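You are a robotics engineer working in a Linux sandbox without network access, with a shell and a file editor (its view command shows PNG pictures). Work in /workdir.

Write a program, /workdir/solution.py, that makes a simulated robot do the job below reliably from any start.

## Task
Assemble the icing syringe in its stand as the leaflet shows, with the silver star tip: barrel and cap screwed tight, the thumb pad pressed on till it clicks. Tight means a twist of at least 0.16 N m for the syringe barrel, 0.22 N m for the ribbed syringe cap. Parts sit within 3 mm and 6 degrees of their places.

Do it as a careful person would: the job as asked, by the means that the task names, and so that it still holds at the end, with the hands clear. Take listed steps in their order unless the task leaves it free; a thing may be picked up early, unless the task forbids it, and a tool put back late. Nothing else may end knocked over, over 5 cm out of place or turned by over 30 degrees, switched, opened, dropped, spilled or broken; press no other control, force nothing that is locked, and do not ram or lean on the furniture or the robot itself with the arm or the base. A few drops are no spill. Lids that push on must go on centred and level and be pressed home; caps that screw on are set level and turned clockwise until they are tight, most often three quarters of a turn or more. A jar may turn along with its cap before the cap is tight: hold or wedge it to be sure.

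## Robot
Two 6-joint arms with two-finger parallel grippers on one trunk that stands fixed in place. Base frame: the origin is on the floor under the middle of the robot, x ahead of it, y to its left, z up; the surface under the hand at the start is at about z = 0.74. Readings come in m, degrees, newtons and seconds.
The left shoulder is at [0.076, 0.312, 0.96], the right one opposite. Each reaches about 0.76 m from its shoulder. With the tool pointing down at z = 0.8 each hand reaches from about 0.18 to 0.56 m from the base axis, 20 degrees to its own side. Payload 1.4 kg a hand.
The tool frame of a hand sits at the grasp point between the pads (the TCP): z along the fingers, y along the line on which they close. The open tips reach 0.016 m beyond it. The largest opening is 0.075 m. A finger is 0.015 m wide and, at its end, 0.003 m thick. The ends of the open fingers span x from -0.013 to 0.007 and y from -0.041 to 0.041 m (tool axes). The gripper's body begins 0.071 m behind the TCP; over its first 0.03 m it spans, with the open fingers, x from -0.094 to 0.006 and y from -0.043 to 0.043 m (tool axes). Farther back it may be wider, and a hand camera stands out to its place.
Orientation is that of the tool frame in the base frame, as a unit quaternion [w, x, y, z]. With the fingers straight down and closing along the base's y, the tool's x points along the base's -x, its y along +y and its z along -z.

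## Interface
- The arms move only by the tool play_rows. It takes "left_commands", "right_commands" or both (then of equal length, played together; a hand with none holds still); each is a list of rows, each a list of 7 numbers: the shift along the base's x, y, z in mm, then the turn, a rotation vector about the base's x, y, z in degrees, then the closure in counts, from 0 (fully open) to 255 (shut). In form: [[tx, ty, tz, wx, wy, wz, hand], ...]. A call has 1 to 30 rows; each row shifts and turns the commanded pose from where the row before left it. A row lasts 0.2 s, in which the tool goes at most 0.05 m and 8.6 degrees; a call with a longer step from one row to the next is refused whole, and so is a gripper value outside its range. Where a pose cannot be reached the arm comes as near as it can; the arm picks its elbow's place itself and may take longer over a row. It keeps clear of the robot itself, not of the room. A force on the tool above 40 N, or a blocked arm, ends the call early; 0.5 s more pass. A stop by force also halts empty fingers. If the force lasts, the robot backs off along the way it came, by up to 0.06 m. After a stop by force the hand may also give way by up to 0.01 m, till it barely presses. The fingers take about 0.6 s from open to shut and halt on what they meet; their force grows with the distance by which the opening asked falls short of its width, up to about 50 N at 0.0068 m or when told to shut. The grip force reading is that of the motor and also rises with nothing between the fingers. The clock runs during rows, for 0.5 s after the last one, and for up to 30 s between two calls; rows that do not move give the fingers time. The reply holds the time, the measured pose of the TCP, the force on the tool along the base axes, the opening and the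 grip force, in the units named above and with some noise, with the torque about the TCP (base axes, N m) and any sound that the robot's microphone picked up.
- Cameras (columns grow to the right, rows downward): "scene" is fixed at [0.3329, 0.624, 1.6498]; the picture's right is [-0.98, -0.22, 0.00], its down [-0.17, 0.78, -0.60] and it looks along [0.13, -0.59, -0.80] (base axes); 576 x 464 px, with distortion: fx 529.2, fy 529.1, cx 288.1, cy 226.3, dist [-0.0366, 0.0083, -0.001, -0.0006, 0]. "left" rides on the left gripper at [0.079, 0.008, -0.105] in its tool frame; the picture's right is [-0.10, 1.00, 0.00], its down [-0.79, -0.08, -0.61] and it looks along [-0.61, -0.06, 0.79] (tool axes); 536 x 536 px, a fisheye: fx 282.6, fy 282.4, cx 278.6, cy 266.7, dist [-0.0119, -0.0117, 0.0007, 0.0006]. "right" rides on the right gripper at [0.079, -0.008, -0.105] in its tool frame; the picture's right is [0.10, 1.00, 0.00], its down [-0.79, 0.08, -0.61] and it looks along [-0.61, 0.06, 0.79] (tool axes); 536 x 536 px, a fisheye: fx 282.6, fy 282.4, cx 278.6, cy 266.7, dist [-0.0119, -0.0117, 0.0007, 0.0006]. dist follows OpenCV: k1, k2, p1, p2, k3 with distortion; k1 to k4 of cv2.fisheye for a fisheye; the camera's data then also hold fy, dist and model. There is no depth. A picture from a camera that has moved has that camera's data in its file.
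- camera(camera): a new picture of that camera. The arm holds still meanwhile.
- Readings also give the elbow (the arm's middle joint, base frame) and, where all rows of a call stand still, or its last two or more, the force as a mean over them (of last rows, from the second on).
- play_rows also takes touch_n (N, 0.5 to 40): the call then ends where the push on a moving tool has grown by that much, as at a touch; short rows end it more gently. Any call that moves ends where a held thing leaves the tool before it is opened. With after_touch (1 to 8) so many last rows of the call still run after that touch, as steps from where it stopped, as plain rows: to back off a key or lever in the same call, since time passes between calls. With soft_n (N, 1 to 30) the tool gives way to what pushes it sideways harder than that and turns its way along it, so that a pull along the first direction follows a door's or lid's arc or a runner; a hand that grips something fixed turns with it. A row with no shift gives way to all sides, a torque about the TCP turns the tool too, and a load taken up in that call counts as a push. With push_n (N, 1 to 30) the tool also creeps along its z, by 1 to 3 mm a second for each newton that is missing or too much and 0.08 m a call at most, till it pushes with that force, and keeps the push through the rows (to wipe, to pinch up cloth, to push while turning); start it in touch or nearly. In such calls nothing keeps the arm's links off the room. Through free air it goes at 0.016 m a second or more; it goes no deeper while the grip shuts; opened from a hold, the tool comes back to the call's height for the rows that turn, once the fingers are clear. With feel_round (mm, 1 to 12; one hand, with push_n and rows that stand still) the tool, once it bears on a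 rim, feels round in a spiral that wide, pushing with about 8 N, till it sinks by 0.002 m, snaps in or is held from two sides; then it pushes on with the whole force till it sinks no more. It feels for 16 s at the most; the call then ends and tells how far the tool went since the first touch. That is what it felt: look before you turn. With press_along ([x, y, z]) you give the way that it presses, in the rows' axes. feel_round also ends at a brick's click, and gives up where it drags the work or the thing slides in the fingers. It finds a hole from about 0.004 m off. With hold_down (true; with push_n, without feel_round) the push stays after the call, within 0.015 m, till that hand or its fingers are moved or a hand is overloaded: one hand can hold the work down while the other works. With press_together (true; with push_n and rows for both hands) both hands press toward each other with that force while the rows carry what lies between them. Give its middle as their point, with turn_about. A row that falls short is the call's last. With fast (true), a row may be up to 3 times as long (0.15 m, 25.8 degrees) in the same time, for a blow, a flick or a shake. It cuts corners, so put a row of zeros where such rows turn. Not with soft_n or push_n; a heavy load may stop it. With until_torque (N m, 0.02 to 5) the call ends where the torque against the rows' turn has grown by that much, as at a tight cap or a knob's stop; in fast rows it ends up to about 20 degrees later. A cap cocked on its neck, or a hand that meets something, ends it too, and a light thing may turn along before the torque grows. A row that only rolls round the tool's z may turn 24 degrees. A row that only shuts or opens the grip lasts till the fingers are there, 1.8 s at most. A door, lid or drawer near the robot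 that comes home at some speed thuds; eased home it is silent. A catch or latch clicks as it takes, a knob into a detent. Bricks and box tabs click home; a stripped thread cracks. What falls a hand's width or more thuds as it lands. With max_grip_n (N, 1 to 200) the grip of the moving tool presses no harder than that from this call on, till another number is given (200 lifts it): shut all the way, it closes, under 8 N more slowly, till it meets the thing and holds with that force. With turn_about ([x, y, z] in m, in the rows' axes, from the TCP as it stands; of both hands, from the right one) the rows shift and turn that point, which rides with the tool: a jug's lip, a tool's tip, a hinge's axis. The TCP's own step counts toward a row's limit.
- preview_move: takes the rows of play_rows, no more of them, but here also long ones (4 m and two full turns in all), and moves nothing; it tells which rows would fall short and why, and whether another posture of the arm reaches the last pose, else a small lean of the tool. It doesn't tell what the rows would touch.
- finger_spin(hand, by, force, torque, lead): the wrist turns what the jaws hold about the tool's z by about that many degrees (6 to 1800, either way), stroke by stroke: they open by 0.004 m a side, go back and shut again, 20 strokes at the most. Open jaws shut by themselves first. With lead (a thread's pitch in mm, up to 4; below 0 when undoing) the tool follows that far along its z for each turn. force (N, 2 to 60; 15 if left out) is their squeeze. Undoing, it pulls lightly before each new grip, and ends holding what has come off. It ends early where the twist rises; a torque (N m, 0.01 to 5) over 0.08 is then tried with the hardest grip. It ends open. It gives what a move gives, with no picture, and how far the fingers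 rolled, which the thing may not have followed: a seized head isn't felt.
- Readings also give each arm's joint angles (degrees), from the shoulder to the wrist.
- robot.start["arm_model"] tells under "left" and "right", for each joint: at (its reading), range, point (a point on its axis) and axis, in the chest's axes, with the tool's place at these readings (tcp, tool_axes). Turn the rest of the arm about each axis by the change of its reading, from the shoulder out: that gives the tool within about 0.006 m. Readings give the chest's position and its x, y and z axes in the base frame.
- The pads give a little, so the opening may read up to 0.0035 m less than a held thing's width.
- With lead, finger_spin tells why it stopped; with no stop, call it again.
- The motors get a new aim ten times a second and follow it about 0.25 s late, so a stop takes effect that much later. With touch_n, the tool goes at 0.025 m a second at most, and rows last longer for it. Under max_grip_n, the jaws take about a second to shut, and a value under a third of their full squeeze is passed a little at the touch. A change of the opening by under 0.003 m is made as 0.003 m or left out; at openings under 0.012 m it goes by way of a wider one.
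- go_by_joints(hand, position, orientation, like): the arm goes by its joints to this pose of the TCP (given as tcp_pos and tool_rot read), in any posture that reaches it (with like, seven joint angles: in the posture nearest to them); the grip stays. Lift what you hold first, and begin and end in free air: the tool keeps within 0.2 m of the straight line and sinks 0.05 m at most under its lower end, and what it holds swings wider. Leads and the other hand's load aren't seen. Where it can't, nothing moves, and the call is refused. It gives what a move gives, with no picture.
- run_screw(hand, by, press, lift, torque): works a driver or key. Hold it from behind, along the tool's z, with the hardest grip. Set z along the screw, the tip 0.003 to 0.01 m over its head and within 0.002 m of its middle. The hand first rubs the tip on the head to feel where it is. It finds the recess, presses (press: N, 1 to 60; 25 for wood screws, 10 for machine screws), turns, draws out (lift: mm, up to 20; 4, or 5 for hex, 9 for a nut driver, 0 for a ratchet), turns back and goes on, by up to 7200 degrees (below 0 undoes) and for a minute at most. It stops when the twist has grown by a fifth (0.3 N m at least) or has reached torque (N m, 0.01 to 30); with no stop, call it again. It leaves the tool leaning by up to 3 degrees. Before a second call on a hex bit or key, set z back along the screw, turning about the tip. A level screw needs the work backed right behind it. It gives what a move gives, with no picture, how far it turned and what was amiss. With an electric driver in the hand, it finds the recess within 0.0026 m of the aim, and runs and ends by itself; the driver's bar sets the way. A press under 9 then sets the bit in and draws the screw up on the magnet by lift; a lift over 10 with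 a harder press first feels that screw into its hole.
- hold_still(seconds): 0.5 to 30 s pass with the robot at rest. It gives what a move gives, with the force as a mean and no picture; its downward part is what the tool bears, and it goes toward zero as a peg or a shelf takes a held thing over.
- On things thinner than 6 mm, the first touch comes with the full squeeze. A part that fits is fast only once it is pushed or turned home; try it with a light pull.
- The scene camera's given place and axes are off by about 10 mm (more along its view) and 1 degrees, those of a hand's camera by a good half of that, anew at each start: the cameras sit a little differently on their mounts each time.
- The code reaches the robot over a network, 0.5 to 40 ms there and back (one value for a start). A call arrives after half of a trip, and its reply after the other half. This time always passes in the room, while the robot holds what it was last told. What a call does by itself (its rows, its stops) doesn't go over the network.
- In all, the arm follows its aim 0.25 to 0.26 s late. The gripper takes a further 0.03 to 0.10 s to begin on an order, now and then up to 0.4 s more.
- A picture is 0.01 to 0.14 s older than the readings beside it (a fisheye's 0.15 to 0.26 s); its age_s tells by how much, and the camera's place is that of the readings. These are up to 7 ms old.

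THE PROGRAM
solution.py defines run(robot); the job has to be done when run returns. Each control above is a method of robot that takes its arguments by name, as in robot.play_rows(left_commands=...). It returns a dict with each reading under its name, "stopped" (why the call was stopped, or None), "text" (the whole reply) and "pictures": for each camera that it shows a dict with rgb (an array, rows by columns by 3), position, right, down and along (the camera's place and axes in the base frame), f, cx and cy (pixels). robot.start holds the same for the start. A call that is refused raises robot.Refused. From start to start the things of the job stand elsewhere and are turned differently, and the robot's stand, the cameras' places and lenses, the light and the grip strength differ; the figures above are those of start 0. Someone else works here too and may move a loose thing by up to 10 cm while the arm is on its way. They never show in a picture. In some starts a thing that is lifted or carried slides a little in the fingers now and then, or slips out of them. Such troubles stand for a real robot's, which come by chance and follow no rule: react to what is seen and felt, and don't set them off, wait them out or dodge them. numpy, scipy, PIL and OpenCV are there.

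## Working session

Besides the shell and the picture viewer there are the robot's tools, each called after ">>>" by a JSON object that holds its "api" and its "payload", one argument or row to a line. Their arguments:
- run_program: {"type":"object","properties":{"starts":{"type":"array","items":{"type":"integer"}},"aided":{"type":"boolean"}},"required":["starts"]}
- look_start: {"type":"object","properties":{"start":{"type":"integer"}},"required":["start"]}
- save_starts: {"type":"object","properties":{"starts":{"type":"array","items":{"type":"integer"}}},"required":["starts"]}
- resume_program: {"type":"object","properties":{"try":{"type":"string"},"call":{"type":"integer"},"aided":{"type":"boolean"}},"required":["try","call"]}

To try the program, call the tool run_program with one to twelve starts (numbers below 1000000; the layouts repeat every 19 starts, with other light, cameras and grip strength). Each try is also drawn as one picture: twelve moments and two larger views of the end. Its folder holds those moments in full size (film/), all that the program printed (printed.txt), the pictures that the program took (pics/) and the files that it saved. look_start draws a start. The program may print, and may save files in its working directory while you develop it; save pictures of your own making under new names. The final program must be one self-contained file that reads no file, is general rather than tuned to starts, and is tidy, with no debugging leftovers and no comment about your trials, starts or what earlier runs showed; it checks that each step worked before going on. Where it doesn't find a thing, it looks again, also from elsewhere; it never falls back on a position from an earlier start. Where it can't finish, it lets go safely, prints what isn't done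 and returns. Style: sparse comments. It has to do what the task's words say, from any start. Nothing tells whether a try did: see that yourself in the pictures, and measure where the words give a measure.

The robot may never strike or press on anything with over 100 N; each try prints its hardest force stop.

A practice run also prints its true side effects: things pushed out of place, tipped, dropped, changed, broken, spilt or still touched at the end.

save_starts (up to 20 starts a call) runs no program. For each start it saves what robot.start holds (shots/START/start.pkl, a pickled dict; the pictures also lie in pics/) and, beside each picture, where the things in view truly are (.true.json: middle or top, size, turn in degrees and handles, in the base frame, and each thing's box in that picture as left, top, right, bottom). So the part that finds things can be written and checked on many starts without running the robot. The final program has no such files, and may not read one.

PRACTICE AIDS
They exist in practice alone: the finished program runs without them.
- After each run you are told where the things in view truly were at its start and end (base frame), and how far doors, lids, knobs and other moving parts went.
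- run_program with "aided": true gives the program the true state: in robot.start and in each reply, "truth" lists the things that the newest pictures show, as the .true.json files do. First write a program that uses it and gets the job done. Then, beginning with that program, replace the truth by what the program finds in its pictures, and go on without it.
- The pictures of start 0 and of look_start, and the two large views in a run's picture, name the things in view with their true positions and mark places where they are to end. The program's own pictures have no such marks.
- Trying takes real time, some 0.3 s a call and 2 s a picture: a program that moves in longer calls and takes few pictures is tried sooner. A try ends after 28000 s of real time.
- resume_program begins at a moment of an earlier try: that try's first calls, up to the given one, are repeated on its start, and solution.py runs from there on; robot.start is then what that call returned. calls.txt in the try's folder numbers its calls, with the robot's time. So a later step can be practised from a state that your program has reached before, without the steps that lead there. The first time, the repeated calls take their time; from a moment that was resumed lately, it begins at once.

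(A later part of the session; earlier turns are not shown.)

```bash
cd /workdir && ls && wc -l src/*.py && cat solution.py
```

```text
__pycache__
board.pkl
build.py
bundle.pkl
dims.json
dv.py
ed.py
ex.py
final.py
kin.py
lg.sh
models.py
mont.py
off.py
ov.py
ovm.py
pics
pl.py
runs
rv.py
shots
sm.sh
sol_dev.py
solution.py
src
src_v1
src_v2
src_v3
src_v4
src_v5
start0
sv.py
t1.py
t10.py
t11.py
t12.py
t13.py
t14.py
t15.py
t16.py
t17.py
t18.py
t19.py
t2.py
t20.py
t21.py
t22.py
t23.py
t24.py
t25.py
t26.py
t27.py
t28.py
t29.py
t3.py
t30.py
t31.py
t4.py
t5.py
t6.py
t7.py
t8.py
t9.py
t_board.py
t_bundle.py
t_dims.py
t_finger.py
t_show.py
truth.py
v
x.py
   207 src/arm.py
   156 src/belief.py
    71 src/chain.py
    98 src/devlog.py
   131 src/find.py
    95 src/geo.py
   224 src/grasp.py
    82 src/hand.py
   394 src/job.py
    26 src/lens.py
    50 src/parts.py
   111 src/route.py
   156 src/scene.py
   120 src/shape.py
   122 src/view.py
   178 src/work.py
  2221 total
import sys,os
os.environ['OMP_NUM_THREADS']=os.environ['OPENBLAS_NUM_THREADS']='1'
sys.path[:0]=['/workdir/src']
from devlog import *
from job import *
import job
FROM=None;UPTO='pad'
def run(robot):
    robot=begin(robot);names=list(SEATS)
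    if FROM: w=restore('/workdir/runs/%s/ck_%s.pkl'%FROM,robot);names=names[names.index(FROM[1]):]
    else: w=Dev.job=Job(robot)
    try:
        for n in names[:names.index(UPTO)+1]:
            checkpoint(w,n);w.do(n);note('DONE',n,tru(w.scene,n))
    except Stuck as e: print('NOT DONE',n,e);note('GAVE UP',n,e)
    w.finish();print(final(w))
```

```bash
cd /workdir && cat src/grasp.py src/route.py src/work.py
```

```text
from route import *

# Where a part can be held: half width, lower and upper end (mm), and the turns about its axis.
BANDS = {'stand': [(32.1, 52, 64, [0])],
         'nose': [(20, 0, 19.7, [30]), (16.7, 19.7, 29.9, [0, 20, 40])],
         'tip': [(12, 44.1, 53, [0]), (9, 28, 44, [0])],
         'barrel': [(22, 0, 92, [0]), (19.4, 92.3, 112, [0])],
         'roll': [(16, 4, 58, [0])],
         'plunger': [(6, 9, 76, [0])],
         'grip': [(25.5, 0, 9, [-45, -30, -15, 0, 15, 30, 45])],
         'cap': [(24.5, 0, 17, [0])],
         'pad': [(16, 10.2, 19.9, [0]), (8.8, 0, 6, [0])]}
FOLD = {'nose': 6, 'grip': 2}
PLAY, BACK, NEVER = 0.014, pose(p=[0, 0, -0.045]), 99.0


def likenesses(thing):
    """The turns that leave a part looking the same."""
    fold = FOLD.get(thing.name, 24)
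    turns = pose(spin(Z, np.arange(fold) * 2 * np.pi / fold))
    return np.r_[turns, turns @ pose(DOWN, thing.height * Z)] if thing.name == 'roll' else turns


def end_on(thing, G):
    """Near 1 for grasps in which the camera looks along the part's axis, and so cannot tell its tilt."""
    return ramp(abs(unit((G @ MOUNTS['left'])[:, :3, 3] - thing.middle)[:, 2]), 0.91, 0.95)


def grasps(thing):
    """Poses of the tool in the part's frame, with the width held and a cost for how insecure the hold is."""
    found = []
    for r, z0, z1, turns in BANDS[thing.name]:
        heights = np.linspace(z0 + 2, z1 - 1, int(np.clip((z1 - z0) / 9, 3, 8)))
        lean, h, depth, turn = grid(np.arange(-180, 180, 12), heights, (3, 10, 13)[:2 + (z1 - z0 < 12)], turns).T
        R = leaning(turn, lean)
        G = pose(R, (np.outer(h, Z) - depth[:, None] * R[:, :, 2]) / 1000)
        x, _, z = apply(inv(G), np.outer(np.linspace(z0, z1, 60), Z) / 1000).T * 1000
        hold = np.clip(np.minimum.reduce([7 - x, 15.5 - z, 0.7 * (x - z + 19), z + 25]), 0, 6).mean(0) * (z1 - z0)
        P, width = apply(inv(G), thing.shape.skin[:500]), np.full(len(G), r / 500)
        wide = abs(P[..., 1]) > r / 1000 + 0.001
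        clear = np.where(wide, hand_distance(P, r / 500) - 0.003, hand_distance(P, 1) - 0.012).min(1) > 0
        cost = 10 / (hold + 1e-3) + 3 * abs(h / 1000 - thing.middle[2]) + 0.5 * end_on(thing, G)
        found.append([v[clear & (hold > 9)] for v in (G, width, cost)])
    return [np.concatenate(v) for v in zip(*found)]


def outward(arm, point, lean):
    """Tool axes with the fingers leaning away from the shoulder, toward a point."""
    d = point - arm.chain.base
    return leaning(deg(np.arctan2(d[1], d[0])), lean)


def tipped(arm, T, degrees):
    """Tool poses with the fingers leaning farther away from the shoulder, which lets the hand go higher."""
    out = unit((T[..., :3, 3] - arm.chain.base) * [1, 1, 0])
    return pose(rot(np.cross(out, Z) * rad(degrees)) @ T[..., :3, :3], T[..., :3, 3])


def effort(room, T, gap, rise, fine=0.7, margin=0.0):
    """A cost for having the tool at each pose, leaving other things aside. It must be able to back off and to rise."""
    arm, cost = room.arm, np.full(T.shape[:-2], NEVER)
    ok = T[..., 2, 3] - 0.11 * T[..., 2, 2] > TABLE + 0.04
    q, slack = arm.solve(T[ok])
    ok[ok] = slack > 2
    T, q, gap = T[ok], q[slack > 2], np.broadcast_to(gap, ok.shape)[ok]
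    if len(T):
        raised = [shifted(T, min(rise, 0.045) * Z), shifted(T, rise * Z), tipped(arm, shifted(T, rise * Z), 8), T @ BACK]
        low, high, leant, back = arm.solve(np.array(raised))[1]
        slack = np.minimum.reduce([slack[slack > 2] - 1, low, np.maximum(high, leant - 2), back + 3])
        shut, wide = hand_corners(0), hand_corners(1) - hand_corners(0)
        tips, body = (room.height(apply(T, shut[part] + wide[part] * gap[:, None, None])) - margin
                      for part in (slice(22), slice(22, None)))
        sloping = deg(np.arccos(np.clip(-T[:, 2, 2], -1, 1))) / 90
        cost[ok] = np.where((slack > 1 + 1500 * margin) & (tips > 0.001) & (body > 0.004),
                            1.5 / (abs(slack) + 1) + 0.0004 / (abs(tips) + 0.0005) + 0.003 / (abs(body) + 0.001)
                            + 0.6 * sloping ** 2 + 0.25 * q[:, 4] ** 2 + 0.02 * q[:, 5] ** 2
                            + fine * np.minimum(q[:, 2] - 0.1, 0) ** 2, NEVER)
    return cost


def crowding(room, T, gap, margin=0.0):
    """A cost for how near the hand comes to other things at each pose: shut, open, and on its way there."""
    gap = np.reshape(gap, (-1, 1))
    near = [room.around(T @ pose(p=[0, 0, -back]), gap) - back / 12 for back in (0, 0.02, 0.045)]
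    near += [room.around(T, gap - PLAY), room.tree.query(link_points(room.arm, room.arm.solve(T)[0]))[0].min(1) - 0.05]
    near = np.min(near, 0) - margin
    return np.where(near > 0.001, 0.003 / (abs(near) + 0.001), NEVER)


def cheapest(room, T, gap, cost):
    """The cost and index of the best pose once other things are counted in."""
    T, gap, order = T.reshape(-1, 4, 4), np.broadcast_to(gap, cost.shape).ravel(), np.argsort(cost, axis=None)
    best = NEVER, 0
    for i in range(0, min(len(order), 3600), 60):
        some = order[i:i + 60]
        if cost.flat[some[0]] + 0.05 > best[0]:
            break
        total = cost.flat[some] + crowding(room, T[some], gap[some])
        best = min(best, (total.min(), some[np.argmin(total)]))
    return best[0], np.unravel_index(best[1], cost.shape)


class Goal:
    """Poses in which a part may be let go: rows of equally good ones, each row higher and worse than the one before.
    Marks are points that the camera should see from there."""

    def __init__(self, poses, rise, steepest=180, marks=None):
        self.poses, self.rise, self.steepest, self.marks = poses, rise, steepest, marks
        self.sides, self.other_hand = ('left', 'right'), None


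class Plan:
    """How to get a part from where it is to its goal, with fresh grips on the way if need be."""
    LYING = {'tip': 82, 'plunger': 99, 'barrel': 90, 'roll': 90, 'pad': 96, 'cap': 90, 'nose': 90}
    REGRIP, MARGIN = 1.0, 0.0012

    def __init__(self, scene, thing, goal):
        self.scene, self.thing, self.goal = scene, thing, goal
        self.rooms = {arm: Room(scene, arm, [thing], False) for arm in scene.arms}
        self.G, self.width, self.insecure = grasps(thing)
        self.turns = likenesses(thing)
        self.value = {arm: self.to_goal(arm, self.G, self.width, self.MARGIN)[0] + self.insecure for arm in scene.arms}
        self.direct, self.stops = min(value.min() for value in self.value.values()), None

    def tools(self, poses, G):
        return (np.reshape(poses, (-1, 1, 1, 4, 4)) @ self.turns) @ G[:, None]

    def to_goal(self, arm, G, width, margin):
        """The cost of reaching the goal with each grasp, and the tool's pose there."""
        goal, value, best = self.goal, np.full(len(G), NEVER), G.copy()
        room = Room(self.scene, arm, [self.thing], False)
        if goal.other_hand:
            room.add(*goal.other_hand)
        usable = np.flatnonzero((angle(G[:, :3, 2], -Z) <= goal.steepest + (0 if margin else 7)) & (arm.side in goal.sides))
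        blind = end_on(self.thing, G)
        for poses in goal.poses[:len(goal.poses) * len(usable)]:
            higher = poses[0, 2, 3] - goal.poses[0, 0, 2, 3]
            T = np.swapaxes(self.tools(poses, G[usable]), 0, 1).reshape(len(usable), -1, 4, 4)
            cost = 1.5 * effort(room, T, width[usable, None] + PLAY, goal.rise - higher, 1.5, margin) + 30 * higher
            for k in np.argsort(cost, 1).T[:24 if goal.other_hand or not margin else 2]:
                i = np.flatnonzero(cost[np.arange(len(k)), k] + 0.1 < value[usable])
                if len(i):
                    total = cost[i, k[i]] + crowding(room, T[i, k[i]], width[usable[i]] + PLAY, margin)
                    if goal.marks is not None:
                        sight = room.in_sight(T[i, k[i]], width[usable[i]], goal.marks)
                        total += (blind[usable[i]] + ramp(sight, 0.75, 0.3)) * (2.5 if margin else 0.8)
                    i, total = (v[total < value[usable[i]]] for v in (i, total))
                    value[usable[i]], best[usable[i]] = total, T[i, k[i]]
        return value, best

    def find_stops(self):
        """Poses in which the part could be put down, and what it costs to go on from each."""
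        name, poses, extra = self.thing.name, [], []
        rests = [(0, a) for a in range(0, 360 // FOLD.get(name, 24), 15)] * (name != 'tip')
        rests += [(self.LYING[name], a) for a in range(0, 360, 30)] if name in self.LYING else []
        for spot in free_spots(self.scene, self.thing):
            for tilt, turn in rests:
                R = spin(Z, rad(turn)) @ spin(Y, rad(tilt))
                poses.append(pose(R, spot - [*(R @ self.thing.middle)[:2], (self.thing.shape.P @ R[2]).min()]))
                extra.append(self.REGRIP + tilt / 100)
        self.stops = np.array(poses)
        T = self.tools(self.stops, self.G)
        visits = {arm: effort(room, T, self.width[:, None] + PLAY, 0.03, margin=self.MARGIN).min(2) + 0.1
                  for arm, room in self.rooms.items()}
        for _ in range(3):
            self.onward = extra + np.min([(visits[arm] + self.value[arm]).min(1) for arm in visits], 0)
            for arm in visits:
                self.value[arm] = np.minimum(self.value[arm], (visits[arm].T + self.onward).min(1) + self.insecure)

    def pick(self):
        """The arm, grasp and width for taking the part up."""
        T, options = self.tools(self.thing.pose, self.G)[0], []
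        for arm, room in self.rooms.items():
            gap = self.width[:, None] + PLAY
            cost = effort(room, T, gap, 0.03) + self.value[arm][:, None]
            cost[cost < NEVER] += 2 * room.screened(T[cost < NEVER])
            cost, (c, k) = cheapest(room, T, gap, cost)
            strain = 20 * max(norm((self.thing.centre - arm.chain.base)[:2]) - 0.54, 0) * (self.thing.name == 'stand')
            options.append((cost + strain, arm, self.turns[k] @ self.G[c], self.width[c]))
        self.cost, *best = min(options, key=lambda o: o[0])
        if self.cost > self.direct + self.REGRIP + 1 and self.stops is None:
            self.find_stops()
            return self.pick()
        if self.cost >= NEVER:
            raise Stuck('there is no way to take the %s' % self.thing.name)
        return best

    def place(self, arm, regrip=False):
        """Where to take the part as it is now held, and whether that is its goal."""
        G, room, width = (inv(self.thing.pose) @ arm.pose)[None], self.rooms[arm], np.array([arm.gap + 0.001])
        (cost,), (T,) = self.to_goal(arm, G, width, 0)
        cost += 20 * regrip
        options = [(cost, T @ inv(G[0]), True)]
        if cost > self.direct + self.REGRIP + 1:
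            if self.stops is None:
                self.find_stops()
            T = self.tools(self.stops, G)
            cost, (i, _, k) = cheapest(room, T, width + PLAY, effort(room, T, width + PLAY, 0.03) + self.onward[:, None, None])
            options.append((cost + 0.5, self.stops[i] @ self.turns[k], False))
        self.cost, *best = min(options, key=lambda o: o[0])
        return best if self.cost < 20 else (anywhere(self.scene, arm), False)


def free_spots(scene, thing, wishes=((0.33, 0.12), (0.34, -0.24), (0.34, 0.3), (0.44, 0.04))):
    """For each wish, the nearest level spot with room around it."""
    board, size = scene['board'].pose[:3, 3], min(thing.size, 0.06)
    spots = grid(np.arange(max(0.27, board[0] - 0.31 + size), 0.56, 0.01), np.arange(-0.45, 0.45, 0.01), [TABLE])
    beside = (abs(spots - board)[:, :2] - scene['board'].shape.box[1, :2]).max(1)
    spots[beside < 0, 2] = BOARD
    others = [apply(t.pose, t.shape.skin[:200]) for t in scene.things.values()
              if t.known and thing not in (t, t.parent) and t.name not in ('table', 'board')]
    room = cKDTree(np.concatenate(others)[:, :2]).query(spots[:, :2])[0] - size
    cramped = 3 * np.maximum(0.06 - room, 0) + 9 * ((abs(beside) < size + 0.008) | (room < 0.02))
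    return [spots[np.argmin(norm(spots[:, :2] - wish, axis=1) + cramped)] for wish in wishes]


def anywhere(scene, arm):
    """A pose on a free spot for whatever a hand holds, however it holds it."""
    thing = arm.held
    spot, = free_spots(scene, thing, [thing.centre[:2] if arm.heavy else (0.36, 0.2 * arm.sign)])
    tool = arm.pose if arm.heavy else pose(outward(arm, spot, 10))
    T = tool @ inv(arm.pose) @ thing.pose
    lowest = min(apply(T, thing.shape.P)[:, 2].min(), apply(tool, hand_corners(OPEN))[:, 2].min() - 0.005)
    return shifted(T, spot - [*apply(T, thing.middle)[:2], lowest])
from arm import *
from scipy.spatial import cKDTree


class Stuck(Exception):
    """A step cannot be done, or did not work."""


def hand_skin(gap):
    t = np.linspace(0, 1, 6)[:, None, None]
    corners = hand_corners(gap)
    pieces = corners[:11], corners[11:22], corners[22:58:3], corners[58::4]
    return np.concatenate([corners] + [(P * t + np.roll(P, k, 0) * (1 - t))[1:-1].reshape(-1, 3) for P in pieces for k in (2, 4)])


def link_points(arm, q):
    joints = arm.links(q)[0]
    t = np.linspace(0, 1, 7)[:, None]
    return np.concatenate([joints[..., None, 2, :] * (1 - t) + joints[..., None, 3, :] * t, joints[..., None, 4, :]], -2)


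class Room:
    """What one arm has to keep clear of."""

    def __init__(self, scene, arm, skip=(), partner=True):
        self.arm, self.board = arm, scene['board']
        skip = [*skip, *filter(None, [arm.held, not partner and scene.other(arm).held])]
        things = [t for t in scene.things.values() if t.known and t.name not in ('table', 'board')
                  and t not in skip and not (t.parent in skip and t.parent.parent is arm)]
        clouds = [apply(t.pose, np.r_[t.shape.skin[:int(t.size * 8000)], t.shape.P[::4]]) for t in things]
        clouds.append(grid([0.12, 0.16], np.arange(-0.45, 0.46, 0.025), np.arange(0.74, 0.92, 0.025)))
        self.cloud, self.links = np.concatenate(clouds), np.full((1, 3), 9.0)
        self.tree = cKDTree(self.cloud)
        if partner:
            other = scene.other(arm)
            self.add(apply(other.pose, hand_skin(other.gap)), link_points(other, other.q))

    def add(self, hand, links):
        self.cloud, self.links = np.r_[self.cloud, hand], np.r_[self.links, links]
        self.tree = cKDTree(self.cloud)

    def height(self, P):
        """How far the lowest of each set of points is from the board and the table."""
        beside = (abs(P - self.board.pose[:3, 3])[..., :2] - self.board.shape.box[1, :2]).max(-1)
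        return np.minimum(P[..., 2] - TABLE, np.maximum(P[..., 2] - BOARD, beside - 0.002)).min(-1)

    def around(self, T, gap):
        """How far the hand at each pose is from other things."""
        middle = apply(T, np.array([[-0.02, 0, -0.07]]))[:, 0]
        cloud = self.cloud[cKDTree(middle).query(self.cloud, distance_upper_bound=0.19)[0] < 1]
        room = hand_distance(apply(inv(T), self.links), gap).min(1) - 0.05
        if len(cloud):
            room = np.minimum(room, hand_distance(apply(np.float32(inv(T)), np.float32(cloud)), gap).min(1))
        return np.minimum(room, 0.05)

    def in_sight(self, T, gap, P):
        """The share of the points that the camera sees past the fingers, with the hand at each pose."""
        P, eye = apply(inv(T), P), self.arm.mount[:3, 3]
        return np.mean((angle(P - eye, self.arm.mount[:3, 2]) < 52) & ~hand_hides(P, eye, gap[:, None], False), 1)

    def screened(self, T):
        """Whether something stands between the camera and the fingertips, with the hand at each pose."""
        line = np.linspace(self.arm.mount[:3, 3], 0.008 * Z, 20)[:-3]
        return self.tree.query(apply(T, line), distance_upper_bound=0.005)[0].min(-1) < 1

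    def clearance(self, q):
        """The least distance of the arm and its load from everything else."""
        arm, T, links = self.arm, self.arm.links(q)[2], link_points(self.arm, q)
        rooms = [self.around(T, arm.gap), self.height(apply(T, hand_corners(arm.gap))), self.height(links) - 0.045,
                 self.tree.query(links, distance_upper_bound=0.1)[0].min(1) - 0.045,
                 norm(links[:, :, None] - self.links, axis=-1).min((1, 2)) - 0.11]
        if arm.held:
            P = apply(T @ inv(arm.pose) @ arm.held.pose, arm.held.shape.skin[:120])
            rooms += [self.height(P) - 0.002, self.tree.query(P, distance_upper_bound=0.05)[0].min(1) - 0.004]
        return np.min(rooms, 0)

    def route(self, goal):
        """Joint angles along a clear way to the goal."""
        arm, best = self.arm, (-1, None)
        ends = np.array([arm.q, goal])
        places, rooms = arm.links(ends)[2][:, :3, 3], 0.7 * self.clearance(ends) - 0.001
        for stops in self.detours(goal):
            stops = np.clip([*stops, goal], *(arm.chain.range + [[0.03], [-0.03]]))
            path = np.concatenate([arm.sweep(b, a) for a, b in zip([arm.q, *stops], stops)])
            fine = np.concatenate([path, (path[1:] + path[:-1]) / 2])
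            away = norm(arm.links(fine)[2][:, None, :3, 3] - places, axis=2)
            spare = np.min(self.clearance(fine) - np.minimum(0.04 if arm.heavy else 0.025, (rooms + 0.25 * away).min(1)))
            best = max(best, (spare, path), key=lambda b: b[0])
            if spare > 0:
                break
        if best[0] < (-0.02 if arm.heavy else -0.008):
            raise Stuck('no clear way for the %s arm' % arm.side)
        return best[1]

    def detours(self, goal):
        arm = self.arm

        def above(q, rise):
            T = arm.links(q)[2]
            up, slack = arm.solve(shifted(T, rise * (Z + 0.3 * unit((arm.chain.base - T[:3, 3]) * [1, 1, 0]))))
            return up if slack > 0 else q + rise * np.array([0, -2.5, 0.5, 0, 0, 0])

        yield []
        for rise in (0.04, 0.08, 0.14, 0.2):
            first, last = above(arm.q, rise), above(goal, rise)
            yield from ([above((arm.q + goal) / 2, rise)], [first], [last], [first, last])
        chance = np.random.default_rng(0)
        for _ in range(80):
            rises, t = chance.uniform(0, 0.15, 3), chance.uniform(0, 1, 6)
            between = arm.q * t + goal * (1 - t) + chance.normal(0, [0.2, 0.2, 0.2, 0.3, 0.2, 0])
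            yield [above(q, rise) for q, rise in zip((arm.q, between, goal), rises)]
from scene import *
from grasp import *

SURVEY = np.array([(0.47, 0.5, 0.93, 12), (0.48, 0.3, 0.93, 12), (0.47, 0.08, 0.93, 12), (0.33, 0.12, 0.94, 0),
                   (0.27, 0.43, 0.97, 0)])
ELSEWHERE = np.array([(0, 0, 0, 0), (-0.04, 0.09, -0.01, -8), (0.04, -0.03, -0.02, 12)])
SQUEEZE = {'roll': 4, 'stand': 50, 'grip': 45}
FAINT = {'barrel': 0.65, 'tip': 0.75, 'stand': 0.75}


class Worker:
    """Looks for parts, picks them up and puts them down."""

    def __init__(self, robot):
        self.scene, self.surveys = Scene(robot), 0

    def look(self, arm, *things, doubt=False, least=0.3):
        """Take a picture. The given things have to show where they are believed to be, or close by."""
        scene = self.scene
        if arm.held:
            arm.held.loosen(spread(0.4, 2) if arm.heavy else spread(0.15, 0.4))
        for thing in scene.things.values():
            if thing.name in RESTS and thing.parent is scene['board']:
                rolls = abs(thing.pose[2, 2]) < 0.7
                thing.loosen(spread(np.array([0.6, 0.6, 0.1]), 0.7) if rolls else spread(0.05, 0.05))
        view = scene.see(arm, scene.prepare(arm, arm.picture()))
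        for thing in things:
            if thing.name in view.sightings and view.sightings[thing.name].count > (45 if thing.name == 'stand' else 8):
                share = lambda: view.sightings[thing.name].score / FAINT.get(thing.name, 1)
                if share() < (0.9 if thing is arm.held else 0.7):
                    scene.reconsider(arm, view, thing, scene.nearby(view, thing), scene.freedom(thing), 10)
                if share() < 0.5 and thing is arm.held:
                    scene.reconsider(arm, view, thing, scene.nearby(view, thing, 100), scene.freedom(thing), 10)
                if share() < 0.9 and thing is arm.held and thing.name == 'barrel':
                    scene.reconsider(arm, view, thing, rivals(thing, thing.pose)[1:3], scene.freedom(thing))
                if thing.name in (*PIVOTS, 'stand') and (doubt or share() < 0.7 and thing is arm.held and thing.colour != 'odd'):
                    scene.reconsider(arm, view, thing, [thing.pose], spread(3, 5))
                    scene.reconsider(arm, view, thing, rivals(thing, thing.pose)[1:], spread(3, 5))
                note('   watch', thing.name, share(), view.sightings[thing.name].count)
                thing.shown = share()
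                if share() < least:
                    raise Stuck('the %s is not where it was' % thing.name)
        return view

    def travel(self, arm, T, least=-0.005):
        if arm.gripping and not arm.held:
            self.let_go(arm)
            self.withdraw(arm)
        (q, slack), room = arm.solve(T), Room(self.scene, arm)
        if slack < 0 or room.clearance(q[None])[0] < least:
            raise Stuck('the %s hand cannot get to where it is needed' % arm.side)
        if abs(q - arm.q).max() > rad(1.5) and not arm.follow(room.route(q)):
            raise Stuck('the %s arm was stopped on its way' % arm.side)

    def hover(self, arm, x, y, z, lean):
        p = np.array([x, y * arm.sign, z])
        d = p - arm.chain.base
        self.travel(arm, pose(leaning(0.5 * deg(np.arctan2(d[1], d[0])), lean), p), 0.015)

    def park(self, arm):
        self.hover(arm, *SURVEY[-1])

    def straight(self, arm, T, step=0.008):
        path, slack = arm.line(T, step)
        if slack < -1 or not arm.follow(path):
            raise Stuck('the %s arm cannot go straight on' % arm.side)

    def lift(self, arm, height):
        T = shifted(arm.pose, height * Z)
        self.straight(arm, T if arm.solve(T)[1] > 2 else tipped(arm, T, 8), 0.005)

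    def withdraw(self, arm):
        """Back the hand off along its fingers, and farther if it still straddles something tall."""
        backs = arm.pose @ pose(p=np.outer(np.arange(0.005, 0.09 if arm.pose[2, 2] < -0.7 else 0.05, 0.01), -Z))
        backs = backs[np.minimum.accumulate(arm.solve(backs)[1]) > 0]
        if len(backs):
            clear = Room(self.scene, arm).around(backs, 0) > 0.012
            clear[:4], clear[-1] = False, True
            self.straight(arm, backs[np.argmax(clear)])

    def survey(self):
        """Look over the whole table, from other places each time, and find the loose parts."""
        views, shift = [], ELSEWHERE[self.surveys % len(ELSEWHERE)]
        self.surveys += 1
        for arm in self.scene.arms:
            self.park(arm)
        for arm in self.scene.arms:
            for stop in SURVEY[:-1] + shift:
                with suppress(Stuck):
                    self.hover(arm, *stop)
                    views.append(self.look(arm))
            self.park(arm)
            views.append(self.look(arm))
        self.scene.locate(views)

    def pick(self, thing, arm, G, width):
        """Take a part up. Gives False if from close by it turns out to lie otherwise than was thought."""
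        arm.set_gap(width + PLAY)
        self.park(self.scene.other(arm))
        planned = thing.pose @ G
        self.travel(arm, planned @ BACK)
        self.look(arm, thing, doubt=True)
        least = np.clip(0.62 * thing.shown, 0.3, 0.5)
        for back in (0.015, 0):
            moved = offset(planned, thing.pose @ G)
            if norm(moved[:3]) > 0.012 or norm(moved[3:]) > rad(12):
                note('MOVED', moved)
                self.withdraw(arm)
                return False
            self.straight(arm, thing.pose @ G @ pose(p=-back * Z), 0.004 + 0.25 * back)
            self.look(arm, thing, least=least)
        arm.settle(thing.pose @ G, (thing.pose @ G)[:3, 3], spread(np.array([1.5, 1.5, 1.2]), 2))
        note('  settled', offset(thing.pose @ G, arm.pose))
        arm.set_gap(0, SQUEEZE.get(thing.name, 25))
        note('  gap', arm.gap, width, arm.reply[arm.side + '_grasp_force'])
        if not -0.0055 - 0.004 * (thing.name == 'roll') < arm.gap - width < 0.004:
            arm.set_gap(max(width, arm.gap) + PLAY)
            raise Stuck('the fingers did not get hold of the %s' % thing.name)
        self.scene.attach(thing, arm, G)
        arm.width = arm.gap
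        rested = thing.centre[2]
        for inward in (0, 0, 0.02, 0.03, 0.04):
            nearer = inward * unit((arm.chain.base - thing.centre) * [1, 1, 0])
            self.straight(arm, shifted(arm.pose, 0.03 * Z + nearer))
            self.look(arm, thing)
            note('  in hand', offset(inv(G), inv(arm.pose) @ thing.pose), 'gap', arm.gap, 'up', thing.centre[2] - rested)
            if thing.centre[2] > rested + 0.02:
                return True
        raise Stuck('the %s does not come up' % thing.name)

    def tool_for(self, arm, T):
        return T @ inv(arm.held.pose) @ arm.pose

    def set_down(self, arm, T):
        thing = arm.held
        self.travel(arm, self.tool_for(arm, shifted(T, 0.03 * Z)))
        self.look(arm, thing)
        self.straight(arm, self.tool_for(arm, shifted(T, 0.006 * Z)))
        self.look(arm, thing)
        self.straight(arm, self.tool_for(arm, shifted(T, -(0.009 if arm.heavy else 0.003) * Z)), 0.003)
        note('  down', offset(T, thing.pose))
        self.let_go(arm)
        self.scene.lay(thing, thing.pose, spread(2, 3))
        self.withdraw(arm)
        self.look(arm, thing)
        note('  left', offset(T, thing.pose))

    def let_go(self, arm):
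        if arm.held:
            arm.held.put(arm.held.pose, spread(2, 3), self.scene['board'])
        arm.held = None
        self.scene.belief.fade(arm.sag, 0, NONE)
        arm.relax()
        arm.set_gap(arm.gap + PLAY + 0.002)

    @staticmethod
    def require(thing):
        if not thing.known:
            raise Stuck('the %s was not found' % thing.name)
        return thing

    def bring(self, thing, goal, regrip=False):
        """Get the part into a hand that can take it to the goal. Gives the arm and the part's pose there."""
        plan = Plan(self.scene, thing, goal)
        for _ in range(8):
            arm = thing.parent
            if arm not in self.scene.arms:
                arm, G, width = plan.pick()
                note('pick', thing.name, arm.side, plan.cost, 'beta', angle(G[:3, 2], -Z), apply(G, [0, 0, 0]))
                regrip = False
                if not self.pick(thing, arm, G, width):
                    continue
            T, final = plan.place(arm, regrip)
            note('place', final, plan.cost)
            if final:
                return arm, T
            self.set_down(arm, T)
        raise Stuck('no useful grip on the %s was found' % thing.name)
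```

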